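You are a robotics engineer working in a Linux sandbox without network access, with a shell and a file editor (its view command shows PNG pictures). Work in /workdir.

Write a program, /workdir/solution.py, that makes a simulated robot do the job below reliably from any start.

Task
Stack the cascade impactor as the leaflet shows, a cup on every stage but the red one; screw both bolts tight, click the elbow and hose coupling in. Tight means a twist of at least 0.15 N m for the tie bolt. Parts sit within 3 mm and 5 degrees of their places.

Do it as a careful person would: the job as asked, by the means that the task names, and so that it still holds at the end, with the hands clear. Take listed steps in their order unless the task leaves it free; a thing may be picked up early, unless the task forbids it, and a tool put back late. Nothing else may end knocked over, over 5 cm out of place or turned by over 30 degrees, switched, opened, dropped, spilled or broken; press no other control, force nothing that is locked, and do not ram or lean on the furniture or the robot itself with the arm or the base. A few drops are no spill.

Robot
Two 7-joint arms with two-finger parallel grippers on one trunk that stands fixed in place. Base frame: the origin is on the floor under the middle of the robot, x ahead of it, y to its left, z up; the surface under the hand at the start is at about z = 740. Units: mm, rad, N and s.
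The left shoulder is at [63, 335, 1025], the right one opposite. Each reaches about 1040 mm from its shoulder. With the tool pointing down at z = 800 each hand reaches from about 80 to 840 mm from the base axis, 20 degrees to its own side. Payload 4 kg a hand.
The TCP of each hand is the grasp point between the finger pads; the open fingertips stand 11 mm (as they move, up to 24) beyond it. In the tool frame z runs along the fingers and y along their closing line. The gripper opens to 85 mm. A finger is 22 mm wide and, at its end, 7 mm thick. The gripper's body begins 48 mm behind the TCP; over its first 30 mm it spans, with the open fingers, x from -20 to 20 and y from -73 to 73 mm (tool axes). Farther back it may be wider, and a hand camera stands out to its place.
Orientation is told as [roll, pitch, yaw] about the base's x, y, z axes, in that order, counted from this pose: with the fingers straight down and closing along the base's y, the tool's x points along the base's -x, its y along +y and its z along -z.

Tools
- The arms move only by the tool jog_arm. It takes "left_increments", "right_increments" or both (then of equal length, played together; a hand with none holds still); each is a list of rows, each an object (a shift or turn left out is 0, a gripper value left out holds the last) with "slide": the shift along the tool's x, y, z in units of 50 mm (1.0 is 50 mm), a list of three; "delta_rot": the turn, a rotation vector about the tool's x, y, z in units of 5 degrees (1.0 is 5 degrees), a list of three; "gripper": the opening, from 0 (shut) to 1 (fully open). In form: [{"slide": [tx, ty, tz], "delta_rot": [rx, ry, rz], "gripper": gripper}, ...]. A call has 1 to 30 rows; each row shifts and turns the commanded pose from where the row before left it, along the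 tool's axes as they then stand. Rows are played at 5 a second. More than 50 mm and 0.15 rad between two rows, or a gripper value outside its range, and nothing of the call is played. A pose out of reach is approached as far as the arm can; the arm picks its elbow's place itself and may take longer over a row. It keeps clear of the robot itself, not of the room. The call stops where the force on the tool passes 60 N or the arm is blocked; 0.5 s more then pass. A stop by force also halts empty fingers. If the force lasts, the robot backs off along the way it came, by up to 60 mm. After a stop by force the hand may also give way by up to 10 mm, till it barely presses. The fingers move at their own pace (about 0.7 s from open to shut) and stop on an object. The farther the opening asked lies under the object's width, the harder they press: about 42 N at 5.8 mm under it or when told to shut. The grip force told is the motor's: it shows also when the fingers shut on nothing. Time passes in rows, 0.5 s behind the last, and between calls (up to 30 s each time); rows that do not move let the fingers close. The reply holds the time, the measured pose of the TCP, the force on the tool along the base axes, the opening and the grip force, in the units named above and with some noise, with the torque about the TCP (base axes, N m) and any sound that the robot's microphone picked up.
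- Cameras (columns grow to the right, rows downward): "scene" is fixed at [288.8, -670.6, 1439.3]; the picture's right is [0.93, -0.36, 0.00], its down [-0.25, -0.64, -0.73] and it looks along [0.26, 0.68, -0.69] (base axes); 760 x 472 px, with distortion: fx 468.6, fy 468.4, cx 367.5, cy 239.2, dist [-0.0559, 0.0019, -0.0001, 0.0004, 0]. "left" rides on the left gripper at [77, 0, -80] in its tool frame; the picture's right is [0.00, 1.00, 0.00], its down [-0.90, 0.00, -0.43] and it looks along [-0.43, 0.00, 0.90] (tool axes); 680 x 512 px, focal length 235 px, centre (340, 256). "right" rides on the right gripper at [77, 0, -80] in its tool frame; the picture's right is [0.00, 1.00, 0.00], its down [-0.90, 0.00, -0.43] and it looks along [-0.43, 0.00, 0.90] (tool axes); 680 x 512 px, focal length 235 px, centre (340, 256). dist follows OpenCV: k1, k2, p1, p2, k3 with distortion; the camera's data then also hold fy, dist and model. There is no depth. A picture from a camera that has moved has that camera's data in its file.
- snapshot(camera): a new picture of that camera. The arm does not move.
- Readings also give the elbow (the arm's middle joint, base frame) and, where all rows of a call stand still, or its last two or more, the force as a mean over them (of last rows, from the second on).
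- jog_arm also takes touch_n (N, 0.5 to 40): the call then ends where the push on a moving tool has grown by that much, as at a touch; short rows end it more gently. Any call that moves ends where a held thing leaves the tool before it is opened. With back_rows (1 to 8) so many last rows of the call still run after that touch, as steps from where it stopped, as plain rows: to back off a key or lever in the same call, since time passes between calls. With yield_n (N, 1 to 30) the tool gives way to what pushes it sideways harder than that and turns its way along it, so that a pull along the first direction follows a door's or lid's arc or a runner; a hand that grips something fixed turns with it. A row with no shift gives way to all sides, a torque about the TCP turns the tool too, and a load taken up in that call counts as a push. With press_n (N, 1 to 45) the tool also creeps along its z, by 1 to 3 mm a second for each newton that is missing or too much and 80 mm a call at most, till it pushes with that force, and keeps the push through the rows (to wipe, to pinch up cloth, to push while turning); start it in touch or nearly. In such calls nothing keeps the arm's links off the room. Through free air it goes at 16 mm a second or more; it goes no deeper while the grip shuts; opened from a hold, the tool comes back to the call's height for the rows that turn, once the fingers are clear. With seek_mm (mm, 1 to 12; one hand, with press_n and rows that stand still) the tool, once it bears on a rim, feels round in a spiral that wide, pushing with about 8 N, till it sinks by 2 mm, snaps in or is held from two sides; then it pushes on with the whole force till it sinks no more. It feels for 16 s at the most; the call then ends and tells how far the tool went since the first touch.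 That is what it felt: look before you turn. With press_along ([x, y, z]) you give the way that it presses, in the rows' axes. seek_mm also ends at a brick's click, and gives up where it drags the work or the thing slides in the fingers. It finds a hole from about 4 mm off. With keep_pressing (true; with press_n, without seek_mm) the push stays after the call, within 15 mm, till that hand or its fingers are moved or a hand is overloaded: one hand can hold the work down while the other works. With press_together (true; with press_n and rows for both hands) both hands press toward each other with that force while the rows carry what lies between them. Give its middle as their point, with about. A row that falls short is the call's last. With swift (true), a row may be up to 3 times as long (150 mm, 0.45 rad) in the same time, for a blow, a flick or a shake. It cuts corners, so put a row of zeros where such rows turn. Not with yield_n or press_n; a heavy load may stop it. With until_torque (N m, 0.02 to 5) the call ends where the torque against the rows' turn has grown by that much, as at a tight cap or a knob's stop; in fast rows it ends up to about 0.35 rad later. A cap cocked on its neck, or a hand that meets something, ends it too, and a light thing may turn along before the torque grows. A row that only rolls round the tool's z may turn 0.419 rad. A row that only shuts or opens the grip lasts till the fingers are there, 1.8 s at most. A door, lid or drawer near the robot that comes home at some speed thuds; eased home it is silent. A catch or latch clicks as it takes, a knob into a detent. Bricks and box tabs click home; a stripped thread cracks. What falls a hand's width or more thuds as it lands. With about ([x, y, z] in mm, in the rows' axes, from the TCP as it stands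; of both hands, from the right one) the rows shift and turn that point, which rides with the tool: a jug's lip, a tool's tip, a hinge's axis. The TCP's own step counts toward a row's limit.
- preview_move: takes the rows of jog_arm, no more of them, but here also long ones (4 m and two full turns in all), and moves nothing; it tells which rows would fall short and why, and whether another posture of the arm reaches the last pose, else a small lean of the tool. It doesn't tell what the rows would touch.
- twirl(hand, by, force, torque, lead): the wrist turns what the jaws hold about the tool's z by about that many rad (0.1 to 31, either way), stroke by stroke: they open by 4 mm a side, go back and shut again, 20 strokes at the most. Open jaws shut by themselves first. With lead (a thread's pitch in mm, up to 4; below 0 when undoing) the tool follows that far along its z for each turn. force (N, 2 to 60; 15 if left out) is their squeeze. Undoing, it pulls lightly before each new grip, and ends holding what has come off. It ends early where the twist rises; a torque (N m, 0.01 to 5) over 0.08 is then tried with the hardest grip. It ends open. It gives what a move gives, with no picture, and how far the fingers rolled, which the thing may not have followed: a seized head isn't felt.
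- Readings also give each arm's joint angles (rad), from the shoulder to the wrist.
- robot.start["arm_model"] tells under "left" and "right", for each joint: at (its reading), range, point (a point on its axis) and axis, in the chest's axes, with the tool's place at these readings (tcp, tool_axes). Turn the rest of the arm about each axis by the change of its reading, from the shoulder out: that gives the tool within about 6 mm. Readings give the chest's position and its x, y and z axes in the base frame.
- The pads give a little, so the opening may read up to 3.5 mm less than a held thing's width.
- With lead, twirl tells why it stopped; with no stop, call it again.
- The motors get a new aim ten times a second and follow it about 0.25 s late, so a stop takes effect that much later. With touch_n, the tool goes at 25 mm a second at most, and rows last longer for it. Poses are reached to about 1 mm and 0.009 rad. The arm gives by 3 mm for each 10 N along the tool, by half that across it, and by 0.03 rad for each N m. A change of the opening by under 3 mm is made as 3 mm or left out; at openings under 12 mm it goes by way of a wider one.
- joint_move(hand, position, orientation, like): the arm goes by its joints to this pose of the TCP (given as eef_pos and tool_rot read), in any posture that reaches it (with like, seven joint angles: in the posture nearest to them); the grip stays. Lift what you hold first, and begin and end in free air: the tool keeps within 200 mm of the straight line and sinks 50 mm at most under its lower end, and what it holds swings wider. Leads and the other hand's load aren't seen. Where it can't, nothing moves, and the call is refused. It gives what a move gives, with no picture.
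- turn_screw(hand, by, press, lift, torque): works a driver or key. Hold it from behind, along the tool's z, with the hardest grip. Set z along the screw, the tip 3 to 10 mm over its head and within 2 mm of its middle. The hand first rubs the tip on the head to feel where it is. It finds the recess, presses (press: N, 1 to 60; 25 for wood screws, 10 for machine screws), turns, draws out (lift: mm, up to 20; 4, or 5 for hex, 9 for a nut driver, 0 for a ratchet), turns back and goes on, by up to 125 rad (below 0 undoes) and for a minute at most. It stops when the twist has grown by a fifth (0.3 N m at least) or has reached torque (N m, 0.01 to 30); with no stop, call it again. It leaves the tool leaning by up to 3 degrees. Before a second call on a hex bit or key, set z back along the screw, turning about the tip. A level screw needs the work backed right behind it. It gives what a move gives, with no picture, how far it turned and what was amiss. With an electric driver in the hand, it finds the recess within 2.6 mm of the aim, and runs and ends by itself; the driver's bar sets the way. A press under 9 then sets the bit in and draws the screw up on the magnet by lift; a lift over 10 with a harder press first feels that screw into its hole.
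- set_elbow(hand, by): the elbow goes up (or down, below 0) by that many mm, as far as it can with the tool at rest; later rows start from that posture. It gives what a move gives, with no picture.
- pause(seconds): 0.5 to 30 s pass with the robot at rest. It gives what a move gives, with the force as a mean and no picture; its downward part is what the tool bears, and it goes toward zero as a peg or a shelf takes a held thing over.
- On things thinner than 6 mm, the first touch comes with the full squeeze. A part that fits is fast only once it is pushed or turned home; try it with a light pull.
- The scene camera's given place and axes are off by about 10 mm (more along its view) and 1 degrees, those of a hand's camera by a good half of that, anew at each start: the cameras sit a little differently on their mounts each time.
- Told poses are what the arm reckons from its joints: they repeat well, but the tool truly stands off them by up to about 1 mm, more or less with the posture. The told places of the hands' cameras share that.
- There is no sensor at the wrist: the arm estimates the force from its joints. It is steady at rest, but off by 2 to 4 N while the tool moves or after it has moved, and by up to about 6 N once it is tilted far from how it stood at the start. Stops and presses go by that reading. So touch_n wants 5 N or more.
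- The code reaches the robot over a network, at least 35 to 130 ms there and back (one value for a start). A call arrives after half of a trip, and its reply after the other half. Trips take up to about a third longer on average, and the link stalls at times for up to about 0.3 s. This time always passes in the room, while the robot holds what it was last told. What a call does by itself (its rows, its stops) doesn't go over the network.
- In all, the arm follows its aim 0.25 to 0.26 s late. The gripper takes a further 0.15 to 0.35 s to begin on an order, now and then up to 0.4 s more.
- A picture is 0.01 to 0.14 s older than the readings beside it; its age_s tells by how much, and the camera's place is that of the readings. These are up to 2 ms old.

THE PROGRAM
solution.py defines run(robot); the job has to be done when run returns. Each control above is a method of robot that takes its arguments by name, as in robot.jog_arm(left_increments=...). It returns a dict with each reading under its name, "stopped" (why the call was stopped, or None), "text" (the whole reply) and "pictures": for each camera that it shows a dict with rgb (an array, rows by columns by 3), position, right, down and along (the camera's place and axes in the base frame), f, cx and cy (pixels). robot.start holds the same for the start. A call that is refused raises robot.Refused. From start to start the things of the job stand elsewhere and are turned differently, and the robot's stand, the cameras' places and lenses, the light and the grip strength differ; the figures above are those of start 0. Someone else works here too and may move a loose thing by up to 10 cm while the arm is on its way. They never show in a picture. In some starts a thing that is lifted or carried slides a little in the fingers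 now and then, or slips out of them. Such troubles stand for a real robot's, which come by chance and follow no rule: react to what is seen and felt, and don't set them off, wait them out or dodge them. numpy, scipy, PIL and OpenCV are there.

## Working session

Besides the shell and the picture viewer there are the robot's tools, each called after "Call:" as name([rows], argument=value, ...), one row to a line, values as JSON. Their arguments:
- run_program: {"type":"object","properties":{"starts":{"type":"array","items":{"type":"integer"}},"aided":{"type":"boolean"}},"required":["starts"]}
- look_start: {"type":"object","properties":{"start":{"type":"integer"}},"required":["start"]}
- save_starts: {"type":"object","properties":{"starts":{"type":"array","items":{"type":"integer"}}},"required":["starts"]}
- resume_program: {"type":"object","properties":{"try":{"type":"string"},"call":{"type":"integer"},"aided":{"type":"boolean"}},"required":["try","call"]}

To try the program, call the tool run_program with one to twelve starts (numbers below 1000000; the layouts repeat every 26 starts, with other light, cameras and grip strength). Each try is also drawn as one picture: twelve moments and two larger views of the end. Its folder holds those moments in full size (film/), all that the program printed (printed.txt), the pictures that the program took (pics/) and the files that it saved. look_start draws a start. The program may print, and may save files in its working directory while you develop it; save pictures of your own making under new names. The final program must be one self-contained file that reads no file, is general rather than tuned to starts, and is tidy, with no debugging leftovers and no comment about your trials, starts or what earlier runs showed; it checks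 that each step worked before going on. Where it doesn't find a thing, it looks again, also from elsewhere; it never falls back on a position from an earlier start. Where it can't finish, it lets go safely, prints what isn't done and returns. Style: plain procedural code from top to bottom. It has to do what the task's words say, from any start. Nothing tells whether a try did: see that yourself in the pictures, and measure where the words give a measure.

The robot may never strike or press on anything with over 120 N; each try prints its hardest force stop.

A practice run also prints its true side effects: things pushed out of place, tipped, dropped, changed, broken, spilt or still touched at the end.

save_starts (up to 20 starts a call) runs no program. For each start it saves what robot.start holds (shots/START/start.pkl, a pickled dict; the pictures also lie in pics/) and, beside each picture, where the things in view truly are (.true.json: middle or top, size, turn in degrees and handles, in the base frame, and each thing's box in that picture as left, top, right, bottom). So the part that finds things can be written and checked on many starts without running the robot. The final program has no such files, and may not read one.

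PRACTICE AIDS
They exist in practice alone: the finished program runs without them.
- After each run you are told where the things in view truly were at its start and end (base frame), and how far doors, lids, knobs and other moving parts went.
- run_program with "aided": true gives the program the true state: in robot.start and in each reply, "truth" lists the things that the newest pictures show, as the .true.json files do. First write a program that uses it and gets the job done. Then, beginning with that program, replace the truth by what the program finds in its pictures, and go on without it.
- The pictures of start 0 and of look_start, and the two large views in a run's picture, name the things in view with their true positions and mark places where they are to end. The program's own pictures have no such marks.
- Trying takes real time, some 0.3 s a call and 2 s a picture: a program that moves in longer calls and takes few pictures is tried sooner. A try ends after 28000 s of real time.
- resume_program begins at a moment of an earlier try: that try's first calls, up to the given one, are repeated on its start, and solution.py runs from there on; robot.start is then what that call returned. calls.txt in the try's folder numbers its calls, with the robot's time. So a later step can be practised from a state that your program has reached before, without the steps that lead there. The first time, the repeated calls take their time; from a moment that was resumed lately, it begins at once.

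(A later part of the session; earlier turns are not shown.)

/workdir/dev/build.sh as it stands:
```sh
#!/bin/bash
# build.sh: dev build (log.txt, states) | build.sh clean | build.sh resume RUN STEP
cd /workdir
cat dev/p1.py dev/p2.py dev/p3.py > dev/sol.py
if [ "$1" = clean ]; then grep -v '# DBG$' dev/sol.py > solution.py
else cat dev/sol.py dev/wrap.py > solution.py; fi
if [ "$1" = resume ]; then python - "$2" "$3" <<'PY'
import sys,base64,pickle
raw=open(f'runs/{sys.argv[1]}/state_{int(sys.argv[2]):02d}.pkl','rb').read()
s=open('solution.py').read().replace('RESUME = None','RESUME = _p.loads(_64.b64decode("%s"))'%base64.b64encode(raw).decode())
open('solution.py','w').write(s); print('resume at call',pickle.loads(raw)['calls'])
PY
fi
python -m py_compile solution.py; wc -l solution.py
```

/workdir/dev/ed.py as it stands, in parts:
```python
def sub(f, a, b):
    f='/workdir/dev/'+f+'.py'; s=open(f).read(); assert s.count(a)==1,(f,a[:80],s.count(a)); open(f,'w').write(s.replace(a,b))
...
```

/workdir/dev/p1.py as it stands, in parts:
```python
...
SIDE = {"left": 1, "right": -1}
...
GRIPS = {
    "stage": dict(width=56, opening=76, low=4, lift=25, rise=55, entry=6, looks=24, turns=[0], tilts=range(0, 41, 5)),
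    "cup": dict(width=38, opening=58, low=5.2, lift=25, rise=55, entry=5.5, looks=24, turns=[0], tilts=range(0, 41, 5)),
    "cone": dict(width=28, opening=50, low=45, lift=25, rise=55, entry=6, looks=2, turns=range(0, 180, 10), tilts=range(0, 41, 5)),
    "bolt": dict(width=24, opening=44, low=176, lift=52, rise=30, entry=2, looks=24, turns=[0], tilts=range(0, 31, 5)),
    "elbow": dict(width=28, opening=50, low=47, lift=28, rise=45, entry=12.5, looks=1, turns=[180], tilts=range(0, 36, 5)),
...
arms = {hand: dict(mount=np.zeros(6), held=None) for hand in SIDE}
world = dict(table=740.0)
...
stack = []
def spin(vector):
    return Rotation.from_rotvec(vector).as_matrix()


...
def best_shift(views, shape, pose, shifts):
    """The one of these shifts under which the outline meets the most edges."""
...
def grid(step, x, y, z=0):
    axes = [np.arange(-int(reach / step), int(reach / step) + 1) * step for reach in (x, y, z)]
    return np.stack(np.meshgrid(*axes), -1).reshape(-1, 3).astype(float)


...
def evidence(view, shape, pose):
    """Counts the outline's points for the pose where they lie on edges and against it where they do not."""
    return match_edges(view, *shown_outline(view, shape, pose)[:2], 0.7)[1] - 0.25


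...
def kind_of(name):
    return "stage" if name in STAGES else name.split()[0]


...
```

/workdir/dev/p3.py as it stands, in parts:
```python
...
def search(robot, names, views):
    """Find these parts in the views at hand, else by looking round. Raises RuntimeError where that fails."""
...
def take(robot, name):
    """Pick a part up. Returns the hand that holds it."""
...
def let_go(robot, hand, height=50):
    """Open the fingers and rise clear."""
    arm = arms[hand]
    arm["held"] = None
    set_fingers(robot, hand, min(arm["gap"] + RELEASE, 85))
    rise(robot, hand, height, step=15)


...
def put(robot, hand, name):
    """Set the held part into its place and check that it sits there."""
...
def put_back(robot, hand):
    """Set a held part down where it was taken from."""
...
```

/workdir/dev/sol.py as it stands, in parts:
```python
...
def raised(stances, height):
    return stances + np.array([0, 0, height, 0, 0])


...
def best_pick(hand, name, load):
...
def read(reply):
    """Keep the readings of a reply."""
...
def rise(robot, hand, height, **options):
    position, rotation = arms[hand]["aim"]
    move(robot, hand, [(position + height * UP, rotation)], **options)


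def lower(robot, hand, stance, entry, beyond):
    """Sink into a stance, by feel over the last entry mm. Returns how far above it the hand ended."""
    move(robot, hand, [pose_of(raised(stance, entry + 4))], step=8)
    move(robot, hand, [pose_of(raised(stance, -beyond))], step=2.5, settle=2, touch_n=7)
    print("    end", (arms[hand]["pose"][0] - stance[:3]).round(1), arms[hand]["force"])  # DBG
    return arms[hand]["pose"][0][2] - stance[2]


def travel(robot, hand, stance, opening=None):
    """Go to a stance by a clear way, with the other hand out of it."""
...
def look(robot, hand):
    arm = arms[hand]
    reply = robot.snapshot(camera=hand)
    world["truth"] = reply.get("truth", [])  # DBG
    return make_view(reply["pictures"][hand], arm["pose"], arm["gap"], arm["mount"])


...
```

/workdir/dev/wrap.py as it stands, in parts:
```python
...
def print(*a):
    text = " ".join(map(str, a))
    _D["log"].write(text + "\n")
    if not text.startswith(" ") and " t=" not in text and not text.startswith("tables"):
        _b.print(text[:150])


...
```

```bash
cd /workdir; cat dev/p3.py; cat dev/wrap.py
```

```text
# ---------------------------------------------------------------- keeping track of the parts

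def survey(robot, hand, lookouts):
    """Pictures of this hand's half of the table, with the fingers now wide and now narrow."""
    views = []
    for (x, y), opening in zip(lookouts, (85, 36, 85, 36)):
        stances = np.array([(x, y * SIDE[hand], world["table"] + z, 0, 0.26) for z in range(245, 370, 20)])
        costs = stances[:, 2] / 50 + strain(hand, stances) + crowding(stances, hand_spheres(85), obstacles())
        travel(robot, hand, stances[costs.argmin()], opening)
        views.append(look(robot, hand))
    return views


def take_stock(views, names):
    """Look for these parts all over the table. Returns the names of those that were not seen."""
    unseen = list(names)
    if any(name in RACK_PLACES for name in names):
        rating, rack = find_rack(views)
        standing = {name: rack_pose(rack, name) for name in RACK_PLACES if name in names and rating > 0.6}
        print("    rack", round(rating, 2), [round(rate(views, standing_shape(name), pose), 2) for name, pose in standing.items()])  # DBG
        for name, pose in standing.items():
            if rate(views, standing_shape(name), pose) > 0.2:
                parts.update({"rack": rack, name: pose})
                unseen.remove(name)
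    for kind, count in (("base", 8), ("cone", 8), ("stage", 20), ("cup", 30)):
        wanted, known = [name for name in unseen if kind_of(name) == kind], obstacles(unseen)
        found = [(rating, pose) for rating, pose in (candidates(views, kind, world["table"], count) if wanted else [])
                 if rating > 0.36 and distances(pose[0] + 6 * UP, known).min(initial=99) > 12]
        misfits = np.array([[colour_misfit(views, pose[0], name) if kind == "stage" else 0 for _, pose in found]
                            for name in wanted]).reshape(len(wanted), len(found))
        for row, column in zip(*linear_sum_assignment(misfits - [60 * rating for rating, _ in found])):
            print("    stock", wanted[row], found[column][1][0].round(), round(found[column][0], 2), round(misfits[row, column]), len(found))  # DBG
            if misfits[row, column] < 24:
                parts[wanted[row]] = found[column][1]
                unseen.remove(wanted[row])
    if "base" in names and "base" not in unseen:
        parts["socket"] = compose(parts["base"], (SOCKET, np.eye(3)))
    return unseen


def search(robot, names, views):
    """Find these parts in the views at hand, else by looking round. Raises RuntimeError where that fails."""
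    unseen = take_stock(views, names)
    first = "left" if names[0] in parts and parts[names[0]][0][1] > 0 else "right"
    for lookouts in (OTHER_LOOKOUTS, LOOKOUTS):
        views = []
        for hand in sorted(SIDE, key=lambda hand: hand != first):
            if unseen:
                views += survey(robot, hand, lookouts)
                unseen = take_stock(views, unseen)
    if unseen:
        raise RuntimeError(f"cannot find: {', '.join(unseen)}")
    spots = np.array([position[:2] for position, _ in parts.values()] + list(world.get("bounds", [])))
    world["bounds"] = np.array([spots.min(0), spots.max(0)])


def standing_shape(name):
    """The shape of a part as it shows where it stands, less what has been put on it."""
    kind = kind_of(name)
    if kind == "base" and stack:
        top = max(parts[each][0][2] for each in stack if each in STAGES) - world["table"] + 25
        return dict(SHAPES[kind], humps=SHAPES[kind]["humps"] + [(0, 0, 28, BASE_SEAT - 1, top)])
    if name in STAGES and name in stack and name != stack[-1]:
        return SHAPES["filled stage"]
    return SHAPES[dict(bolt="knob", coupling="sunk coupling").get(kind, kind)]


def sight(view, name, least=0.0):
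    """Correct a part's pose, if it is off by least mm, from a view that should show it. False if it is not there."""
    shape, (position, rotation) = standing_shape(name), parts[name]
    turns = np.radians(np.arange(-7.5, 8, 2.5)) if name == "cone" else [0]
    poses = [best_shift([view], shape, (position, yawed(turn) @ rotation), grid(1.5, 6, 6)) for turn in turns]
    poses = [fit([view], shape, pose, (3, 3, 0, 0, 0, 0.05 if "lines" in shape else 0)) for pose in poses]
    rating, pose = max(((rate([view], shape, pose), pose) for pose in poses), key=lambda item: item[0])
    print(f"    sight {name} r={rating:.2f} moved {(pose[0] - parts[name][0]).round(1)} yaw {np.degrees(yaw_of(pose[1] @ parts[name][1].T)):.1f}", true_error(name, pose))  # DBG
    if rating < (0.2 if name == "base" else 0.3):
        return False
    toward = unit((view["eye"] - position) * (1, 1, 0))
    nearer = (pose[0] - position) @ toward
    if slanting(view) and abs(nearer) < 4:
        pose = (pose[0] - 0.7 * nearer * toward, pose[1])
    if np.linalg.norm(pose[0] - position) >= least:
        parts[name] = pose
    return True


def sight_load(view, hand):
    """Correct how the held part sits in the fingers, in case it has slid or swung."""
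    arm = arms[hand]
    kind, tool = kind_of(arm["held"]), arm["pose"]
    shape, pivot = SHAPES[kind], (GRIPS[kind]["low"] + 5) * UP
    expected = compose(tool, arm["load"])
    swings = np.radians(np.arange(-12, 12.5, 1.0 if kind == "bolt" else 4.0))
    guesses = [turned(expected, swing * tool[1][:, 1], expected[0] + expected[1] @ pivot) for swing in swings]
    guesses = [best_shift([view], shape, guess, grid(1.5, 6, 0, 9) @ tool[1].T) for guess in guesses]
    guesses = sorted(guesses, key=lambda guess: -evidence(view, shape, guess).sum())[:3]
    axes = np.c_[np.cross(tool[1][:, 1], UP), tool[1][:, 1], UP]
    twist = 0.05 if "lines" in shape else 0
    ahead, down = (0.1, 1.0) if slanting(view) else (1.0, 0.1)
    steady = fit([view], shape, expected, (ahead, 0.3, down, 0, 0, twist), axes, pivot)
    slid = max((fit([view], shape, guess, (3, 0.3, 3, 0, 0.1, twist), axes, pivot) for guess in guesses),
               key=lambda pose: evidence(view, shape, pose).sum())
    doubt = (evidence(view, shape, steady) + 0.14).sum()
    pose = slid if evidence(view, shape, slid).sum() > doubt else steady
    for tag, each in (("steady", steady), ("slid", slid)): print(f"    load {tag}{'*' if each is pose else ''} r={evidence(view, shape, each).mean() + 0.25:.2f} n={len(evidence(view, shape, each))} {((each[0] - expected[0]) @ axes).round(1)} {np.degrees(Rotation.from_matrix(each[1] @ expected[1].T).as_rotvec() @ axes).round(1)}", true_error(arm["held"], each))  # DBG
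    if evidence(view, shape, pose).sum() > 0:
        arm["load"] = relative(tool, pose)


def true_error(name, pose):  # DBG
    kind = kind_of(name)  # DBG
    centre = pose[0] + pose[1][:, 2] * dict(stage=12.5, cup=6.5, cone=29, bolt=93, elbow=35, coupling=20, base=18, socket=0)[kind]  # DBG
    near = [t for t in world["truth"] if kind in t["name"] and np.linalg.norm(t["centre"] - centre) < 18]  # DBG
    near.sort(key=lambda t: np.linalg.norm(t["centre"] - centre))  # DBG
    return f"| true err {(centre - near[0]['centre']).round(1)} at {near[0]['centre']} tilt {near[0]['tilt']} yaw {near[0]['yaw']}" if near else ""  # DBG
  # DBG
  # DBG
def footing(name):
    """The part that this one goes onto."""
    kind = kind_of(name)
    if kind == "coupling":
        return "socket"
    if kind == "bolt" or not stack:
        return "base"
    return "cone" if kind == "elbow" else [each for each in stack if each in STAGES][-1]


def place_for(name):
    """The pose that a part is to end in."""
    kind, base, below = kind_of(name), parts["base"], parts[footing(name)][0]
    if kind == "bolt":
        return compose(base, (np.array([0, POST_Y if name == "bolt 1" else -POST_Y, BOLT_SEAT]), np.eye(3)))
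    seat = dict(cup=CUP_SEAT, elbow=ELBOW_SEAT, coupling=COUPLING_SEAT).get(kind, STAGE_PITCH if stack else BASE_SEAT)
    return below + seat * UP, base[1] @ yawed(np.pi if kind == "elbow" else 0)


# ---------------------------------------------------------------- handling

def nearest(stances, stance):
    return stances[np.abs(stances[:, 3] - stance[3]).argmin()]


def take(robot, name):
    """Pick a part up. Returns the hand that holds it."""
    grip = GRIPS[kind_of(name)]
    for _ in range(4):
        cost, hand, load, stance = plan_grip(name, place_for(name))
        print(f"{name} t={world['reply']['clock']} {hand} cost {cost:.1f} at {stance[:3].round()} {np.degrees(stance[3:]).round()}")  # DBG
        if cost > 150:
            raise RuntimeError(f"no hand can get at {name}")
        travel(robot, hand, raised(stance, grip["rise"]), grip["opening"])
        view, before = look(robot, hand), parts[name]
        if not sight(view, name):
            search(robot, [name], [view])
        elif np.linalg.norm(parts[name][0] - before[0]) < 8:
            break
    else:
        raise RuntimeError(f"{name} does not stay where it is seen")
    arm = arms[hand]
    stance = nearest(holding_stances(kind_of(name), load, parts[name]), stance)
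    if lower(robot, hand, stance, min(grip["rise"] - 14, 22), 0) > 2.5:
        raise RuntimeError(f"the fingers met something on the way down to {name}")
    set_fingers(robot, hand, grip["width"] - 7)
    print("    gap", arm["gap"], "q", np.round(world["reply"][hand + "_joint angles"], 2))  # DBG
    if abs(arm["gap"] - grip["width"]) > 2.5:
        raise RuntimeError(f"the fingers did not close on {name}")
    position, rotation = relative(arm["pose"], parts[name])
    arm.update(held=name, load=(position * (1, 0, 1), spin(np.cross(rotation[:, 2], rotation[:, 2] * (1, 0, 1))) @ rotation))
    rise(robot, hand, grip["lift"], step=12, settle=0)
    return hand


def line_up(robot, hand, name):
    """Hold a part beside its place and look at both. Returns the stance that puts it there."""
    arm, kind = arms[hand], kind_of(name)
    for _ in range(4):
        cost, stance = best_put(hand, name, arm["load"], place_for(name))
        print(f"  put cost {cost:.1f} at {stance[:3].round()} {np.degrees(stance[3:]).round()}")  # DBG
        travel(robot, hand, standoff(kind, stance[None])[0])
        view = look(robot, hand)
        sight_load(view, hand)
        if not (sight(view, "cone") and sight(view, "base", least=4) if kind == "bolt" else sight(view, footing(name))):
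            raise RuntimeError(f"the place for {name} is not where it was")
        better = nearest(holding_stances(kind, arm["load"], place_for(name)), stance)
        if np.linalg.norm(better[:3] - stance[:3]) < 8 and np.abs(better[3:] - stance[3:]).max() < 0.06:
            return better
    raise RuntimeError(f"{name} does not keep still in the fingers")


def slot_way(stance, goal):
    """The poses that bring a hanging bolt round the end of the cone's ear and sideways into its slot."""
    centre, axes = parts["cone"]
    outward = axes[:, 1] * np.sign(axes[:, 1] @ (goal[0] - centre))
    spots = [centre + out * outward - front * parts["base"][1][:, 0] for out, front in ((76, 25), (76, 0), (66, 0), (POST_Y, 0))]
    return [pose_of(stance + np.r_[(spot - goal[0])[:2], HOVER, 0, 0]) for spot in spots]


def click_in(robot, hand, stance, height):
    """Push a push-fit part home, from this height above its stance, and try it with a light pull."""
    arm = arms[hand]
    snapped = press(robot, hand, 22, 15, seek_mm=4) if height > 5 else press(robot, hand, 24, 15)
    print("    press", (arm["pose"][0] - stance[:3]).round(1), arm["force"])  # DBG
    if not snapped and arm["pose"][0][2] < stance[2] + 5:
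        snapped = press(robot, hand, 34, 15)
        print("    press more", (arm["pose"][0] - stance[:3]).round(1), arm["force"])  # DBG
    press(robot, hand, 1, 12)
    seated, pull = arm["pose"][0][2], 1.5 * UP @ arm["aim"][1] / 50
    jog(robot, hand, [dict(slide=pull.tolist())] * 3 + still(3))
    fast = arm["pose"][0][2] < seated + 2
    print("    pull", round(arm["pose"][0][2] - seated, 1), arm["force"])  # DBG
    jog(robot, hand, [dict(slide=(-pull).tolist())] * 3 + still(2))
    return snapped and fast


def in_countersink(robot, hand, stance, goal, height):
    """Whether a bolt's tip is in its post. Where it stands high, it is compared with the post's rim."""
    if height > 1.3:
        rim = lower(robot, hand, stance + np.r_[8 * unit((goal[0] - parts["base"][0])[:2]), 0, 0, 0], height + 2, 4)
        return lower(robot, hand, stance, height + 2, 4) < rim - 1.2
    return height > -2


def centre_stack(robot, hand, stance, goal):
    """Use the play between the stages to bring the top one over the middle of the base. Returns its new pose."""
    inward = np.r_[np.clip((parts["base"][0] - goal[0])[:2], -2.5, 2.5), 0]
    if np.abs(inward).max() < 0.6:
        return goal
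    position, rotation = pose_of(stance)
    move(robot, hand, [(position + 2 * UP, rotation), (position + 2 * UP + inward, rotation), (position + inward, rotation)],
         step=3, settle=2)
    return goal[0] + inward, goal[1]


def let_go(robot, hand, height=50):
    """Open the fingers and rise clear."""
    arm = arms[hand]
    arm["held"] = None
    set_fingers(robot, hand, min(arm["gap"] + RELEASE, 85))
    rise(robot, hand, height, step=15)


def check_place(robot, hand, name):
    """Raises RuntimeError unless the part is seen where it was let go."""
    goal = parts[name]
    if not sight(look(robot, hand), name):
        raise RuntimeError(f"{name} is not seen in its place")
    offset, twist = relative(goal, parts[name])
    if np.linalg.norm(offset) > 2.8 or abs(yaw_of(twist)) > 0.05:
        raise RuntimeError(f"{name} does not sit in its place")


def put(robot, hand, name):
    """Set the held part into its place and check that it sits there."""
    kind = kind_of(name)
    grip, stance, goal = GRIPS[kind], line_up(robot, hand, name), place_for(name)
    way = slot_way(stance, goal) if kind == "bolt" else [pose_of(raised(stance, HOVER))]
    move(robot, hand, way[:3], step=15)
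    if kind == "bolt" and move(robot, hand, way[3:], step=3, settle=2, touch_n=7)["stopped"]:
        move(robot, hand, way[2::-1], step=8)
        raise RuntimeError(f"{name} missed the slot")
    height = lower(robot, hand, stance, grip["entry"], 4 if kind == "bolt" else 1)
    if kind in PUSH_FITS:
        seated = height < grip["entry"] + 3 and click_in(robot, hand, stance, height)
    elif kind == "bolt":
        seated = in_countersink(robot, hand, stance, goal, height)
    else:
        seated = abs(height) < 2.8
    if not seated:
        move(robot, hand, way[::-1], step=8)
        raise RuntimeError(f"{name} did not go into its place")
    if kind in ("stage", "cone"):
        goal = centre_stack(robot, hand, stance, goal)
    let_go(robot, hand, grip["rise"])
    parts[name] = goal
    if kind not in PUSH_FITS:
        check_place(robot, hand, name)


def install(robot, name):
    """Bring a part to its place, trying again where something goes wrong."""
    for _ in range(6):
        try:
            holders = [hand for hand in SIDE if arms[hand]["held"] == name]
            put(robot, holders[0] if holders else take(robot, name), name)
            stack.append(name)
            return
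        except RuntimeError as trouble:
            print(f"{trouble}; trying again")
            for hand, arm in arms.items():
                if not arm["parked"] and not arm["held"] and arm["pose"][0][2] < world["table"] + 260:
                    let_go(robot, hand)
    raise RuntimeError(f"{name} could not be put in its place")


def next_cup():
    """The farthest loose cup that can be had well, as the stack will grow in front of it."""
    loose = sorted((name for name in CUPS if name not in stack), key=lambda name: -parts[name][0][0])
    return min(loose, key=lambda name: plan_grip(name, place_for(name))[0] // 15)


def twirl_stance(name):
    """The hand and its stance for turning a bolt's knob, leaning as little as the reach allows.

    The fingertips keep one height: low enough for the knob when it is home, and above the slope of the cone.
    """
    choices, middle = [], np.r_[parts[name][0][:2], world["table"] + BOLT_HOME + KNOB_TOP - 1.5]
    for hand in SIDE:
        heading = np.arctan2(middle[1] - 335 * SIDE[hand], middle[0] - 60)
        for tilt in np.radians(np.arange(0, 16, 0.5)):
            stance = np.r_[middle - attitude(heading, tilt)[:, 2] * (fingertip(24) - 5), heading, tilt]
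            length = np.linalg.norm(shoulder_to_wrist(hand, stance[None])[0])
            choices.append((tilt + max(length - 724, 0), length, hand, stance))
    return min(choices, key=lambda choice: choice[:2])[2:]


def tighten(robot, name):
    """Screw a bolt down until it resists twice over, and check that it went down."""
    hand, stance = twirl_stance(name)
    print(f"tighten {name} t={world['reply']['clock']} {hand} {stance[:3].round()} {np.degrees(stance[3:]).round(1)}")  # DBG
    arm, above, rolled = arms[hand], raised(stance, 38) + (0, 0, 0, 0, 0.1), 0
    for _ in range(3):
        travel(robot, hand, above, 33)
        if not sight(look(robot, hand), name):
            raise RuntimeError(f"the knob of {name} is not where it was")
        stance = twirl_stance(name)[1]
        move(robot, hand, [pose_of(raised(stance, 24))], step=8, settle=0)
        lower(robot, hand, stance, 14, 0)
        for _ in range(7):
            reply = read(robot.twirl(hand=hand, by=31, force=15, lead=0.15, torque=0.3))
            print("    twirl", reply["fingers rolled"], reply["strokes"], reply["stopped"], (arm["pose"][0] - stance[:3]).round(1), arm["force"], reply[hand + "_moment"], np.round(reply[hand + "_joint angles"], 2))  # DBG
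            rolled += reply["fingers rolled"]
            resists = "torque" in (reply["stopped"] or "")
            tight = resists and abs(reply["fingers rolled"]) < 0.3
            if tight or (reply["stopped"] and not resists):
                break
        arm["aim"] = arm["pose"]
        if arm["gap"] < 30:
            set_fingers(robot, hand, 33)
        rise(robot, hand, 24, step=8)
        centre_wrist(robot, hand)
        move(robot, hand, [pose_of(above)])
        height = max(BOLT_SEAT - THREAD_PITCH * rolled / (2 * np.pi), BOLT_HOME)
        parts[name] = (np.r_[parts[name][0][:2], world["table"] + height], parts[name][1])
        if tight and height < BOLT_HOME + 1.5:
            return
    raise RuntimeError(f"{name} did not get tight")


def put_back(robot, hand):
    """Set a held part down where it was taken from."""
    name = arms[hand]["held"]
    stance, lift = best_pick(hand, name, arms[hand]["load"])[1], GRIPS[kind_of(name)]["lift"]
    travel(robot, hand, raised(stance, lift))
    lower(robot, hand, stance, lift - 8, 2)
    let_go(robot, hand)


# ---------------------------------------------------------------- the job

def get_ready(robot):
    """Bring the arms to rest, find how the cameras sit and where everything is."""
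    read(robot.start)
    for hand in SIDE:
        unfold(robot, hand)
    views, tables = [], []
    for hand in SIDE:
        own, table = calibrate(hand, survey(robot, hand, LOOKOUTS))
        views += own
        tables.append(table)
    world["table"] = np.mean(tables)
    search(robot, ["base", "cone", *STAGES, *RACK_PLACES, *CUPS], views)
    print("tables", np.round(tables, 1), "base", parts["base"][0].round(1), np.degrees(yaw_of(parts["base"][1])).round(1))  # DBG


def run(robot):
    steps = [step for stage in STAGES for step in (stage, "cup")][:-1]
    steps += ["cone", "bolt 1", "bolt 2", "tighten bolt 1", "tighten bolt 2", "elbow", "coupling"]
    try:
        get_ready(robot)
        while steps:
            if steps[0].startswith("tighten"):
                tighten(robot, steps[0].removeprefix("tighten "))
            else:
                install(robot, next_cup() if steps[0] == "cup" else steps[0])
            steps.pop(0)
    except (RuntimeError, robot.Refused) as trouble:
        print(f"Stopped: {trouble}. Not done: {', '.join(steps)}.")
    for hand in SIDE:
        try:
            if arms[hand]["held"]:
                put_back(robot, hand)
            park(robot, hand)
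        except (RuntimeError, robot.Refused) as trouble:
            print(f"The {hand} hand is not at rest: {trouble}.")
    if not steps:
        print("The impactor is assembled.")


# ---- development wrapper
import builtins as _b, pickle as _p, base64 as _64, time as _t, traceback as _tb
RESUME = None
ONLY = None
_run, _install, _tighten, _ready, _next_cup = run, install, tighten, get_ready, next_cup
_D = dict(calls=0, step=0, log=None)


def print(*a):
    text = " ".join(map(str, a))
    _D["log"].write(text + "\n")
    if not text.startswith(" ") and " t=" not in text and not text.startswith("tables"):
        _b.print(text[:150])


class _Proxy:
    def __init__(self, robot):
        self.r, self.start, self.Refused = robot, robot.start, robot.Refused

    def __getattr__(self, name):
        def call(**k):
            _D["calls"] += 1
            reply = getattr(self.r, name)(**k)
            heard = [l for l in reply["text"].split("\n") if "heard" in l]
            if name == "snapshot": print(f"    [{_D['calls']}] pic {k['camera']} gap {reply[k['camera'] + '_finger_gap'] if k['camera'] != 'scene' and k['camera'] + '_finger_gap' in reply else ''}")
            if heard or reply["stopped"]: print(f"    [{_D['calls']}] {name} {(reply['stopped'] or '')[:160]} {heard or ''}")
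            return reply
        return call


def _step(f):
    def g(robot, name):
        _D["step"] += 1
        if RESUME and _D["step"] < RESUME["step"]:
            return
        if ONLY and name not in ONLY:
            if f is _install:
                parts[f"{kind_of(name)} ghost {name}"] = parts[name]
                parts[name] = place_for(name); stack.append(name)
            return
        state = dict(arms=arms, world={k: v for k, v in world.items() if k not in ("reply", "truth")}, parts=parts, stack=stack, step=_D["step"], calls=_D["calls"])
        _p.dump(state, open(f"state_{_D['step']:02d}.pkl", "wb"))
        print(f" == step {_D['step']} {name} call {_D['calls']} real {_t.time() - _D['t0']:.0f} cpu {_t.process_time():.0f}")
        f(robot, name)
    return g


install, tighten = _step(_install), _step(_tighten)


def next_cup():
    return "cup" if RESUME and _D["step"] + 1 < RESUME["step"] else _next_cup()


def get_ready(robot):
    if not RESUME:
        return _ready(robot)
    for hand in arms:
        arms[hand].update(RESUME["arms"][hand])
    world.update(RESUME["world"]); parts.update(RESUME["parts"]); stack.extend(RESUME["stack"]); _D["calls"] = RESUME["calls"]
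    world["reply"] = robot.start


def run(robot):
    np.set_printoptions(suppress=True, legacy="1.25", linewidth=200)
    _D.update(log=open("log.txt", "w", buffering=1), t0=_t.time())
    try:
        _run(_Proxy(robot))
    except Exception:
        print(_tb.format_exc()); _b.print(_tb.format_exc()[-700:])
    _b.print("clock", world["reply"]["clock"], "real", round(_t.time() - _D["t0"]), "cpu", round(_t.process_time()))
```

```bash
cd /workdir; cat dev/ed.py; python - <<'EOF'
import sys; sys.path.insert(0,'dev')
from ed import *
sub('p3','''    """Correct how the held part sits in the fingers, in case it has slid or swung."""''',
 '''    """Correct how the held part sits in the fingers, in case it has slid or swung.

    The grasp is believed unless the picture clearly tells otherwise, or the part has already missed its place.
    """''')
sub('p3','''    guesses = [best_shift([view], shape, guess, grid(1.5, 6, 0, 9) @ tool[1].T) for guess in guesses]''',
'''    reach, trust = (15, 0.0) if arm["misses"] else (6, 0.14)
    guesses = [best_shift([view], shape, guess, grid(1.5, reach, 0, 9) @ tool[1].T) for guess in guesses]''')
sub('p3','''    doubt = (evidence(view, shape, steady) + 0.14).sum()
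    pose = slid if evidence(view, shape, slid).sum() > doubt else steady''',
'''    pose = slid if evidence(view, shape, slid).sum() > (evidence(view, shape, steady) + trust).sum() else steady''')
sub('p3','''    arm.update(held=name, load=(position * (1, 0, 1), spin(np.cross(rotation[:, 2], rotation[:, 2] * (1, 0, 1))) @ rotation))''',
'''    squared = spin(np.cross(rotation[:, 2], rotation[:, 2] * (1, 0, 1))) @ rotation
    arm.update(held=name, misses=0, load=(position * (1, 0, 1), squared))''')
s=open('dev/p3.py').read()
i=s.index('def put_back'); j=s.index('# ---------------------------------------------------------------- the job')
s=s[:i].rstrip('\n')+'\n\n\n'+s[j:]
new='''def put_back(robot, hand):
    """Set a held part down where it was taken from."""
    name = arms[hand]["held"]
    stance, lift = best_pick(hand, name, arms[hand]["load"])[1], GRIPS[kind_of(name)]["lift"]
    travel(robot, hand, raised(stance, lift))
    if lower(robot, hand, stance, lift - 8, 4) > 8:
        rise(robot, hand, 20, step=8)
        raise RuntimeError(f"{name} does not go back where it was")
    let_go(robot, hand)


def install(robot, name):
    """Bring a part to its place. Where that goes wrong, look again; after three misses, take it afresh."""
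    for _ in range(8):
        hand = next((hand for hand in SIDE if arms[hand]["held"] == name), None)
        try:
            if hand and arms[hand]["misses"] >= 3:
                put_back(robot, hand)
                if not stack:
                    search(robot, ["base"], [look(robot, hand)])
                hand = None
            put(robot, hand or take(robot, name), name)
            stack.append(name)
            return
        except RuntimeError as trouble:
            print(f"{trouble}; trying again")
            for hand, arm in arms.items():
                if arm["held"]:
                    arm["misses"] += 1
                elif not arm["parked"] and arm["pose"][0][2] < world["table"] + 260:
                    let_go(robot, hand)
    raise RuntimeError(f"{name} could not be put in its place")


'''
i=s.index('def install'); j=s.index('def next_cup')
s=s[:i]+new+s[j:]
open('dev/p3.py','w').write(s)
EOF
dev/build.sh
```

```text
def sub(f, a, b):
    f='/workdir/dev/'+f+'.py'; s=open(f).read(); assert s.count(a)==1,(f,a[:80],s.count(a)); open(f,'w').write(s.replace(a,b))
def fn(f, name, new):
    "replace a whole top-level function"
    import re
    f='/workdir/dev/'+f+'.py'; s=open(f).read()
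    m=re.search(r'^def '+name+r'\(.*?(?=\n\n\n|\n  # DBG\n|\n?\Z)',s,re.S|re.M); assert m,name
    open(f,'w').write(s[:m.start()]+new.strip('\n')+s[m.end():] if new else s[:m.start()]+s[m.end()+3:])
1353 solution.py
```

Call:
run_program(starts=[31,32,33,34,35,36,37,40,41], aided=true)

```text
start 31: the program ran to its end; ended at 1515 s after 579 calls; force stops 0; side effects: none; picture: runs/021_start31/film.png
truly, at the start (base frame, mm): black filter stage middle [463.0, 143.0, 753.0], turned 140.0 degrees; collection cup middle [472.0, -331.0, 746.0], turned -98.0 degrees; purple jet stage middle [513.0, 4.0, 753.0], turned -96.0 degrees; collection cup middle [518.0, -132.0, 746.0], turned 29.0 degrees; blue jet stage middle [594.0, 295.0, 753.0], turned -24.0 degrees; collection cup middle [442.0, -66.0, 746.0], turned 111.0 degrees; green jet stage middle [519.0, -227.0, 753.0], turned 125.0 degrees; collection cup middle [634.0, -317.0, 746.0], turned -149.0 degrees; yellow jet stage middle [619.0, 99.0, 753.0], turned -72.0 degrees; collection cup middle [821.0, -159.0, 746.0], turned -75.0 degrees; orange jet stage middle [484.0, 348.0, 753.0], turned 132.0 degrees; collection cup middle [548.0, -371.0, 746.0], turned 126.0 degrees; red jet stage middle [633.0, 204.0, 753.0], turned -163.0 degrees; inlet cone middle [758.0, 189.0, 769.0], turned -44.0 degrees; tie bolt middle [718.0, -244.0, 838.0], turned -82.0 degrees; tie bolt middle [727.0, -304.0, 838.0], turned -82.0 degrees
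truly, at the end (base frame, mm): black filter stage middle [650.0, -70.0, 782.0], turned 171.0 degrees; purple jet stage middle [649.0, -70.0, 802.0], turned -79.0 degrees; blue jet stage middle [650.0, -70.0, 821.0], turned -9.0 degrees; green jet stage middle [650.0, -69.0, 840.0], turned 126.0 degrees; yellow jet stage middle [650.0, -69.0, 859.0], turned -87.0 degrees; orange jet stage middle [650.0, -70.0, 878.0], turned 12.0 degrees; red jet stage middle [650.0, -70.0, 897.0], turned -149.0 degrees; inlet cone middle [650.0, -70.0, 932.0], turned -90.0 degrees; tie bolt middle [650.0, -24.0, 855.0], turned -105.0 degrees; tie bolt middle [650.0, -116.0, 855.0], turned -60.0 degrees; throat elbow middle [638.0, -70.0, 984.0], turned -89.0 degrees; hose coupling middle [739.0, -381.0, 793.0], turned -172.0 degrees; parts holder middle [730.0, -328.0, 762.0], turned -82.0 degrees
coupling did not go into its place; trying again
coupling did not go into its place; trying again
coupling did not go into its place; trying again
cannot find: coupling; trying again
cannot find: coupling; trying again
cannot find: coupling; trying again
cannot find: coupling; trying again
cannot find: coupling; trying again
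Stopped: coupling could not be put in its place. Not done: coupling.
clock 1515.1 real 2677 cpu 117

start 32: the program ran to its end; ended at 1058 s after 336 calls; force stops 0; side effects: none; picture: runs/021_start32/film.png
truly, at the start (base frame, mm): black filter stage middle [607.0, 251.0, 753.0], turned 86.0 degrees; collection cup middle [819.0, -396.0, 746.0], turned 106.0 degrees; purple jet stage middle [457.0, -53.0, 753.0], turned 88.0 degrees; collection cup middle [535.0, -253.0, 746.0], turned 7.0 degrees; blue jet stage middle [564.0, 404.0, 753.0], turned 157.0 degrees; collection cup middle [584.0, -387.0, 746.0], turned 39.0 degrees; green jet stage middle [545.0, -178.0, 753.0], turned 154.0 degrees; collection cup middle [501.0, 51.0, 746.0], turned 41.0 degrees; yellow jet stage middle [780.0, -88.0, 753.0], turned 96.0 degrees; collection cup middle [446.0, -230.0, 746.0], turned -154.0 degrees; orange jet stage middle [474.0, 212.0, 753.0], turned 106.0 degrees; collection cup middle [529.0, -32.0, 746.0], turned 91.0 degrees; red jet stage middle [778.0, 269.0, 753.0], turned 137.0 degrees; inlet cone middle [726.0, 111.0, 769.0], turned 87.0 degrees; tie bolt middle [680.0, -235.0, 838.0], turned -87.0 degrees; tie bolt middle [682.0, -294.0, 838.0], turned -87.0 degrees
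truly, at the end (base frame, mm): black filter stage middle [650.0, -70.0, 782.0], turned 10.0 degrees; purple jet stage middle [650.0, -71.0, 802.0], turned 102.0 degrees; blue jet stage middle [649.0, -72.0, 821.0], turned 170.0 degrees; green jet stage middle [650.0, -71.0, 840.0], turned 169.0 degrees; yellow jet stage middle [650.0, -71.0, 859.0], turned 95.0 degrees; orange jet stage middle [650.0, -71.0, 878.0], turned -178.0 degrees; red jet stage middle [650.0, -70.0, 897.0], turned 108.0 degrees; inlet cone middle [650.0, -70.0, 932.0], turned 90.0 degrees; tie bolt middle [650.0, -24.0, 855.0], turned -107.0 degrees; tie bolt middle [650.0, -116.0, 855.0], turned -61.0 degrees; throat elbow middle [638.0, -70.0, 984.0], turned -90.0 degrees; hose coupling middle [613.0, -134.0, 779.0], turned 89.0 degrees; parts holder middle [684.0, -319.0, 762.0], turned -87.0 degrees
The impactor is assembled.
clock 1057.9 real 1952 cpu 48

start 33: the program ran to its end; ended at 223 s after 109 calls; force stops 0; side effects: ci stage0 on the floor; picture: runs/021_start33/film.png
truly, at the start (base frame, mm): black filter stage middle [483.0, 258.0, 753.0], turned -24.0 degrees; collection cup middle [598.0, -156.0, 746.0], turned 90.0 degrees; purple jet stage middle [674.0, 159.0, 753.0], turned -60.0 degrees; collection cup middle [624.0, -336.0, 746.0], turned 141.0 degrees; blue jet stage middle [626.0, 339.0, 753.0], turned -92.0 degrees; collection cup middle [660.0, -207.0, 746.0], turned 93.0 degrees; green jet stage middle [516.0, 51.0, 753.0], turned -10.0 degrees; collection cup middle [577.0, -471.0, 746.0], turned -169.0 degrees; yellow jet stage middle [520.0, 161.0, 753.0], turned 72.0 degrees; collection cup middle [751.0, -73.0, 746.0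], turned -164.0 degrees; orange jet stage middle [504.0, 413.0, 753.0], turned 8.0 degrees; collection cup middle [489.0, -138.0, 746.0], turned -40.0 degrees; red jet stage middle [597.0, 251.0, 753.0], turned -172.0 degrees; inlet cone middle [768.0, 130.0, 769.0], turned -91.0 degrees; tie bolt middle [743.0, -176.0, 838.0], turned -94.0 degrees; tie bolt middle [739.0, -236.0, 838.0], turned -94.0 degrees
truly, at the end (base frame, mm): black filter stage middle [-303.0, -1682.0, 28.0], turned -62.0 degrees; collection cup middle [598.0, -156.0, 746.0], turned 90.0 degrees; purple jet stage middle [674.0, 159.0, 753.0], turned -60.0 degrees; collection cup middle [624.0, -336.0, 746.0], turned 141.0 degrees; blue jet stage middle [626.0, 339.0, 753.0], turned -92.0 degrees; collection cup middle [660.0, -207.0, 746.0], turned 93.0 degrees; green jet stage middle [516.0, 51.0, 753.0], turned -10.0 degrees; collection cup middle [577.0, -471.0, 746.0], turned -169.0 degrees; yellow jet stage middle [520.0, 161.0, 753.0], turned 72.0 degrees; collection cup middle [751.0, -73.0, 746.0], turned -164.0 degrees; orange jet stage middle [504.0, 413.0, 753.0], turned 8.0 degrees; collection cup middle [489.0, -138.0, 746.0], turned -40.0 degrees; red jet stage middle [597.0, 251.0, 753.0], turned -172.0 degrees; inlet cone middle [768.0, 130.0, 769.0], turned -91.0 degrees; tie bolt middle [743.0, -176.0, 838.0], turned -94.0 degrees; tie bolt middle [739.0, -236.0, 838.0], turned -94.0 degrees
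the left hand does not get to [634.  43. 818.]; trying again
the left hand does not get to [634.  43. 818.]; trying again
the left hand does not get to [634.  43. 818.]; trying again
black slipped out of the fingers; trying again
the left hand does not get to [560.  10. 985.]; trying again
the left hand does not get to [560.  10. 985.]; trying again
the left hand does not get to [560.  10. 985.]; trying again
the left hand does not get to [560.  10. 985.]; trying again
Stopped: black could not be put in its place. Not done: black, cup, purple, cup, blue, cup, green, cup, yellow, cup, orange, cup, red, cone, bolt 1, b
clock 223.3 real 333 cpu 41

start 34: the program ran to its end; ended at 1089 s after 341 calls; force stops 0; side effects: none; picture: runs/021_start34/film.png
truly, at the start (base frame, mm): black filter stage middle [741.0, 194.0, 753.0], turned 116.0 degrees; collection cup middle [475.0, 1.0, 746.0], turned -33.0 degrees; purple jet stage middle [472.0, 420.0, 753.0], turned 47.0 degrees; collection cup middle [765.0, -78.0, 746.0], turned -44.0 degrees; blue jet stage middle [598.0, 269.0, 753.0], turned -95.0 degrees; collection cup middle [624.0, -111.0, 746.0], turned -150.0 degrees; green jet stage middle [585.0, 189.0, 753.0], turned -101.0 degrees; collection cup middle [503.0, -405.0, 746.0], turned -136.0 degrees; yellow jet stage middle [532.0, 100.0, 753.0], turned 162.0 degrees; collection cup middle [792.0, -206.0, 746.0], turned -21.0 degrees; orange jet stage middle [711.0, 452.0, 753.0], turned -177.0 degrees; collection cup middle [594.0, -324.0, 746.0], turned 71.0 degrees; red jet stage middle [608.0, 363.0, 753.0], turned -96.0 degrees; inlet cone middle [783.0, 21.0, 769.0], turned -22.0 degrees; tie bolt middle [685.0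, -183.0, 838.0], turned -90.0 degrees; tie bolt middle [685.0, -243.0, 838.0], turned -90.0 degrees
truly, at the end (base frame, mm): black filter stage middle [650.0, 30.0, 782.0], turned 55.0 degrees; purple jet stage middle [651.0, 30.0, 802.0], turned -13.0 degrees; blue jet stage middle [650.0, 31.0, 821.0], turned -171.0 degrees; green jet stage middle [651.0, 31.0, 840.0], turned -131.0 degrees; yellow jet stage middle [651.0, 31.0, 859.0], turned 133.0 degrees; orange jet stage middle [650.0, 31.0, 878.0], turned 138.0 degrees; red jet stage middle [650.0, 30.0, 897.0], turned -126.0 degrees; inlet cone middle [650.0, 30.0, 932.0], turned -90.0 degrees; tie bolt middle [650.0, 76.0, 855.0], turned -105.0 degrees; tie bolt middle [650.0, -16.0, 855.0], turned -74.0 degrees; throat elbow middle [638.0, 30.0, 984.0], turned -90.0 degrees; hose coupling middle [613.0, -34.0, 777.0], turned -119.0 degrees; parts holder middle [685.0, -268.0, 762.0], turned -90.0 degrees; basket tube middle [650.0, -500.0, 787.0], turned -90.0 degrees; top plate middle [520.0, -590.0, 753.0], turned -78.0 degrees
The impactor is assembled.
clock 1088.5 real 2075 cpu 47

start 35: the program ran to its end; ended at 1115 s after 355 calls; force stops 0; side effects: none; picture: runs/021_start35/film.png
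truly, at the start (base frame, mm): black filter stage middle [647.0, 290.0, 753.0], turned -77.0 degrees; collection cup middle [738.0, -308.0, 746.0], turned -52.0 degrees; purple jet stage middle [746.0, 367.0, 753.0], turned 18.0 degrees; collection cup middle [621.0, -393.0, 746.0], turned 95.0 degrees; blue jet stage middle [491.0, 478.0, 753.0], turned -18.0 degrees; collection cup middle [532.0, -105.0, 746.0], turned 89.0 degrees; green jet stage middle [784.0, 58.0, 753.0], turned -117.0 degrees; collection cup middle [463.0, -209.0, 746.0], turned -73.0 degrees; yellow jet stage middle [605.0, 171.0, 753.0], turned -128.0 degrees; collection cup middle [545.0, -30.0, 746.0], turned -149.0 degrees; orange jet stage middle [634.0, 472.0, 753.0], turned 170.0 degrees; collection cup middle [531.0, -274.0, 746.0], turned 38.0 degrees; red jet stage middle [766.0, 211.0, 753.0], turned -168.0 degrees; inlet cone middle [484.0, 104.0, 769.0], turned 20.0 degrees; tie bolt middle [635.0, -118.0, 838.0], turned -87.0 degrees; tie bolt middle [638.0, -178.0, 838.0], turned -87.0 degrees
truly, at the end (base frame, mm): black filter stage middle [650.0, 29.0, 782.0], turned -153.0 degrees; purple jet stage middle [650.0, 29.0, 802.0], turned -27.0 degrees; blue jet stage middle [650.0, 29.0, 821.0], turned -63.0 degrees; green jet stage middle [650.0, 29.0, 840.0], turned -133.0 degrees; yellow jet stage middle [650.0, 29.0, 859.0], turned -112.0 degrees; orange jet stage middle [650.0, 29.0, 878.0], turned 126.0 degrees; red jet stage middle [650.0, 29.0, 897.0], turned 178.0 degrees; inlet cone middle [649.0, 30.0, 932.0], turned 90.0 degrees; tie bolt middle [650.0, 76.0, 855.0], turned -75.0 degrees; tie bolt middle [650.0, -16.0, 855.0], turned -75.0 degrees;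 throat elbow middle [638.0, 30.0, 984.0], turned -90.0 degrees; hose coupling middle [613.0, -34.0, 777.0], turned 105.0 degrees; parts holder middle [639.0, -203.0, 762.0], turned -87.0 degrees; basket tube middle [650.0, -500.0, 787.0], turned -90.0 degrees; top plate middle [520.0, -590.0, 753.0], turned -78.0 degrees
the fingers did not close on cup 2; trying again
The impactor is assembled.
clock 1114.5 real 1967 cpu 49

start 36: the program ran to its end; ended at 1979 s after 859 calls; force stops 0; side effects: none; picture: runs/021_start36/film.png
truly, at the start (base frame, mm): black filter stage middle [496.0, 174.0, 753.0], turned -150.0 degrees; collection cup middle [535.0, 51.0, 746.0], turned 17.0 degrees; purple jet stage middle [650.0, 123.0, 753.0], turned 81.0 degrees; collection cup middle [524.0, -189.0, 746.0], turned -54.0 degrees; blue jet stage middle [613.0, 210.0, 753.0], turned 118.0 degrees; collection cup middle [581.0, -457.0, 746.0], turned -158.0 degrees; green jet stage middle [456.0, 56.0, 753.0], turned 52.0 degrees; collection cup middle [555.0, -99.0, 746.0], turned -65.0 degrees; yellow jet stage middle [784.0, 94.0, 753.0], turned -133.0 degrees; collection cup middle [466.0, -116.0, 746.0], turned -147.0 degrees; orange jet stage middle [604.0, 384.0, 753.0], turned 178.0 degrees; collection cup middle [499.0, -19.0, 746.0], turned -3.0 degrees; red jet stage middle [762.0, -109.0, 753.0], turned 30.0 degrees; inlet cone middle [725.0, 271.0, 769.0], turned 108.0 degrees; tie bolt middle [713.0, -213.0, 838.0], turned -123.0 degrees; tie bolt middle [680.0, -263.0, 838.0], turned -123.0 degrees
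truly, at the end (base frame, mm): black filter stage middle [651.0, -20.0, 782.0], turned 105.0 degrees; purple jet stage middle [651.0, -21.0, 802.0], turned 80.0 degrees; blue jet stage middle [652.0, -21.0, 821.0], turned 103.0 degrees; green jet stage middle [651.0, -20.0, 840.0], turned 37.0 degrees; yellow jet stage middle [651.0, -20.0, 859.0], turned -149.0 degrees; orange jet stage middle [651.0, -20.0, 878.0], turned 118.0 degrees; red jet stage middle [651.0, -20.0, 897.0], turned 45.0 degrees; inlet cone middle [650.0, -20.0, 932.0], turned 90.0 degrees; tie bolt middle [650.0, 26.0, 855.0], turned -120.0 degrees; tie bolt middle [650.0, -66.0, 855.0], turned -105.0 degrees; throat elbow middle [638.0, -20.0, 984.0], turned -90.0 degrees; hose coupling middle [613.0, -84.0, 777.0], turned 89.0 degrees; parts holder middle [666.0, -284.0, 762.0], turned -123.0 degrees
cup 5 slipped out of the fingers; trying again
cup 5 does not stay where it is seen; trying again
cup 5 does not stay where it is seen; trying again
cup 5 does not stay where it is seen; trying again
cup 5 does not stay where it is seen; trying again
cup 5 does not stay where it is seen; trying again
The impactor is assembled.
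clock 1979.0 real 3295 cpu 150

start 37: the program ran to its end; ended at 1075 s after 329 calls; force stops 0; side effects: none; picture: runs/021_start37/film.png
truly, at the start (base frame, mm): black filter stage middle [526.0, 340.0, 753.0], turned 175.0 degrees; collection cup middle [774.0, -386.0, 746.0], turned 171.0 degrees; purple jet stage middle [764.0, -132.0, 753.0], turned 81.0 degrees; collection cup middle [782.0, -311.0, 746.0], turned -17.0 degrees; blue jet stage middle [469.0, -11.0, 753.0], turned 113.0 degrees; collection cup middle [852.0, -487.0, 746.0], turned 120.0 degrees; green jet stage middle [461.0, -99.0, 753.0], turned -174.0 degrees; collection cup middle [645.0, -434.0, 746.0], turned -169.0 degrees; yellow jet stage middle [507.0, 158.0, 753.0], turned -164.0 degrees; collection cup middle [494.0, -357.0, 746.0], turned -52.0 degrees; orange jet stage middle [593.0, 99.0, 753.0], turned -158.0 degrees; collection cup middle [498.0, -209.0, 746.0], turned 13.0 degrees; red jet stage middle [677.0, 278.0, 753.0], turned -159.0 degrees; inlet cone middle [759.0, 120.0, 769.0], turned -28.0 degrees; tie bolt middle [641.0, -196.0, 838.0], turned -86.0 degrees; tie bolt middle [645.0, -256.0, 838.0], turned -86.0 degrees
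truly, at the end (base frame, mm): black filter stage middle [651.0, -71.0, 782.0], turned 25.0 degrees; purple jet stage middle [651.0, -71.0, 802.0], turned 95.0 degrees; blue jet stage middle [652.0, -72.0, 821.0], turned 98.0 degrees; green jet stage middle [652.0, -71.0, 840.0], turned -174.0 degrees; yellow jet stage middle [651.0, -71.0, 859.0], turned -105.0 degrees; orange jet stage middle [651.0, -71.0, 878.0], turned 172.0 degrees; red jet stage middle [650.0, -71.0, 897.0], turned 160.0 degrees; inlet cone middle [650.0, -70.0, 932.0], turned -90.0 degrees; tie bolt middle [650.0, -24.0, 855.0], turned -105.0 degrees; tie bolt middle [650.0, -116.0, 855.0], turned -59.0 degrees; throat elbow middle [638.0, -70.0, 984.0], turned -90.0 degrees; hose coupling middle [613.0, -134.0, 777.0], turned -98.0 degrees; parts holder middle [646.0, -281.0, 762.0], turned -87.0 degrees
The impactor is assembled.
clock 1075.3 real 2013 cpu 49

start 40: the program ran to its end; ended at 1257 s after 428 calls; force stops 0; side effects: ci barb is still touched; picture: runs/021_start40/film.png
truly, at the start (base frame, mm): black filter stage middle [547.0, 235.0, 753.0], turned -22.0 degrees; collection cup middle [545.0, -156.0, 746.0], turned 109.0 degrees; purple jet stage middle [802.0, 263.0, 753.0], turned -61.0 degrees; collection cup middle [822.0, -203.0, 746.0], turned 113.0 degrees; blue jet stage middle [638.0, 381.0, 753.0], turned -159.0 degrees; collection cup middle [473.0, -87.0, 746.0], turned 46.0 degrees; green jet stage middle [772.0, -49.0, 753.0], turned 94.0 degrees; collection cup middle [651.0, -320.0, 746.0], turned -110.0 degrees; yellow jet stage middle [523.0, -6.0, 753.0], turned -109.0 degrees; collection cup middle [617.0, -191.0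, 746.0], turned -56.0 degrees; orange jet stage middle [532.0, 362.0, 753.0], turned 117.0 degrees; collection cup middle [553.0, -318.0, 746.0], turned 108.0 degrees; red jet stage middle [511.0, 101.0, 753.0], turned -158.0 degrees; inlet cone middle [668.0, 138.0, 769.0], turned 158.0 degrees; tie bolt middle [726.0, -145.0, 838.0], turned -89.0 degrees; tie bolt middle [727.0, -205.0, 838.0], turned -89.0 degrees
truly, at the end (base frame, mm): black filter stage middle [650.0, -20.0, 782.0], turned -82.0 degrees; purple jet stage middle [650.0, -21.0, 802.0], turned -106.0 degrees; blue jet stage middle [650.0, -21.0, 821.0], turned 164.0 degrees; green jet stage middle [650.0, -21.0, 840.0], turned 94.0 degrees; yellow jet stage middle [650.0, -21.0, 859.0], turned -124.0 degrees; orange jet stage middle [650.0, -21.0, 878.0], turned 142.0 degrees; red jet stage middle [650.0, -20.0, 897.0], turned -107.0 degrees; inlet cone middle [650.0, -20.0, 932.0], turned 91.0 degrees; tie bolt middle [650.0, 26.0, 855.0], turned -105.0 degrees; tie bolt middle [650.0, -66.0, 855.0], turned -72.0 degrees; throat elbow middle [638.0, -20.0, 984.0], turned -89.0 degrees; hose coupling middle [732.0, -263.0, 824.0], turned 75.0 degrees; parts holder middle [728.0, -230.0, 762.0], turned -89.0 degrees; impactor base middle [650.0, -20.0, 758.0], turned -90.0 degrees; basket tube middle [710.0, -550.0, 787.0], turned -90.0 degrees; basket tube middle [650.0, -550.0, 787.0], turned -90.0 degrees
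blue slipped out of the fingers; trying again
cup 2 slipped out of the fingers; trying again
bolt 2 slipped out of the fingers; trying again
coupling did not go into its place; trying again
coupling did not go into its place; trying again
coupling did not go into its place; trying again
coupling does not go back where it was; trying again
coupling does not go back where it was; trying again
coupling does not go back where it was; trying again
coupling does not go back where it was; trying again
coupling does not go back where it was; trying again
Stopped: coupling could not be put in its place. Not done: coupling.
The right hand is not at rest: coupling does not go back where it was.
clock 1256.5 real 2512 cpu 54

start 41: the program ran to its end; ended at 1124 s after 365 calls; force stops 0; side effects: none; picture: runs/021_start41/film.png
truly, at the start (base frame, mm): black filter stage middle [521.0, -36.0, 753.0], turned -31.0 degrees; collection cup middle [507.0, -124.0, 746.0], turned -148.0 degrees; purple jet stage middle [552.0, 146.0, 753.0], turned 86.0 degrees; collection cup middle [543.0, -420.0, 746.0], turned -80.0 degrees; blue jet stage middle [578.0, 326.0, 753.0], turned -32.0 degrees; collection cup middle [471.0, -225.0, 746.0], turned 75.0 degrees; green jet stage middle [660.0, 212.0, 753.0], turned 5.0 degrees; collection cup middle [795.0, -58.0, 746.0], turned -155.0 degrees; yellow jet stage middle [522.0, 55.0, 753.0], turned 173.0 degrees; collection cup middle [569.0, -237.0, 746.0], turned 156.0 degrees; orange jet stage middle [465.0, 184.0, 753.0], turned 85.0 degrees; collection cup middle [559.0, -329.0, 746.0], turned 166.0 degrees; red jet stage middle [610.0, 480.0, 753.0], turned 58.0 degrees; inlet cone middle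 [679.0, 336.0, 769.0], turned -90.0 degrees; tie bolt middle [683.0, -158.0, 838.0], turned -73.0 degrees; tie bolt middle [701.0, -215.0, 838.0], turned -73.0 degrees
truly, at the end (base frame, mm): black filter stage middle [651.0, 29.0, 782.0], turned 0.0 degrees; purple jet stage middle [651.0, 29.0, 802.0], turned 100.0 degrees; blue jet stage middle [651.0, 29.0, 821.0], turned -61.0 degrees; green jet stage middle [652.0, 28.0, 840.0], turned -55.0 degrees; yellow jet stage middle [652.0, 29.0, 859.0], turned -172.0 degrees; orange jet stage middle [651.0, 29.0, 878.0], turned -5.0 degrees; red jet stage middle [651.0, 30.0, 897.0], turned -1.0 degrees; inlet cone middle [650.0, 30.0, 932.0], turned -90.0 degrees; tie bolt middle [650.0, 76.0, 855.0], turned -15.0 degrees; tie bolt middle [650.0, -16.0, 855.0], turned -60.0 degrees; throat elbow middle [638.0, 30.0, 984.0], turned -89.0 degrees; hose coupling middle [613.0, -34.0, 777.0], turned -90.0 degrees; basket tube middle [650.0, -500.0, 787.0], turned -90.0 degrees; parts holder middle [709.0, -239.0, 762.0], turned -73.0 degrees; top plate middle [520.0, -590.0, 753.0], turned -78.0 degrees
coupling did not go into its place; trying again
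coupling did not go into its place; trying again
The impactor is assembled.
clock 1124.2 real 2264 cpu 48
```

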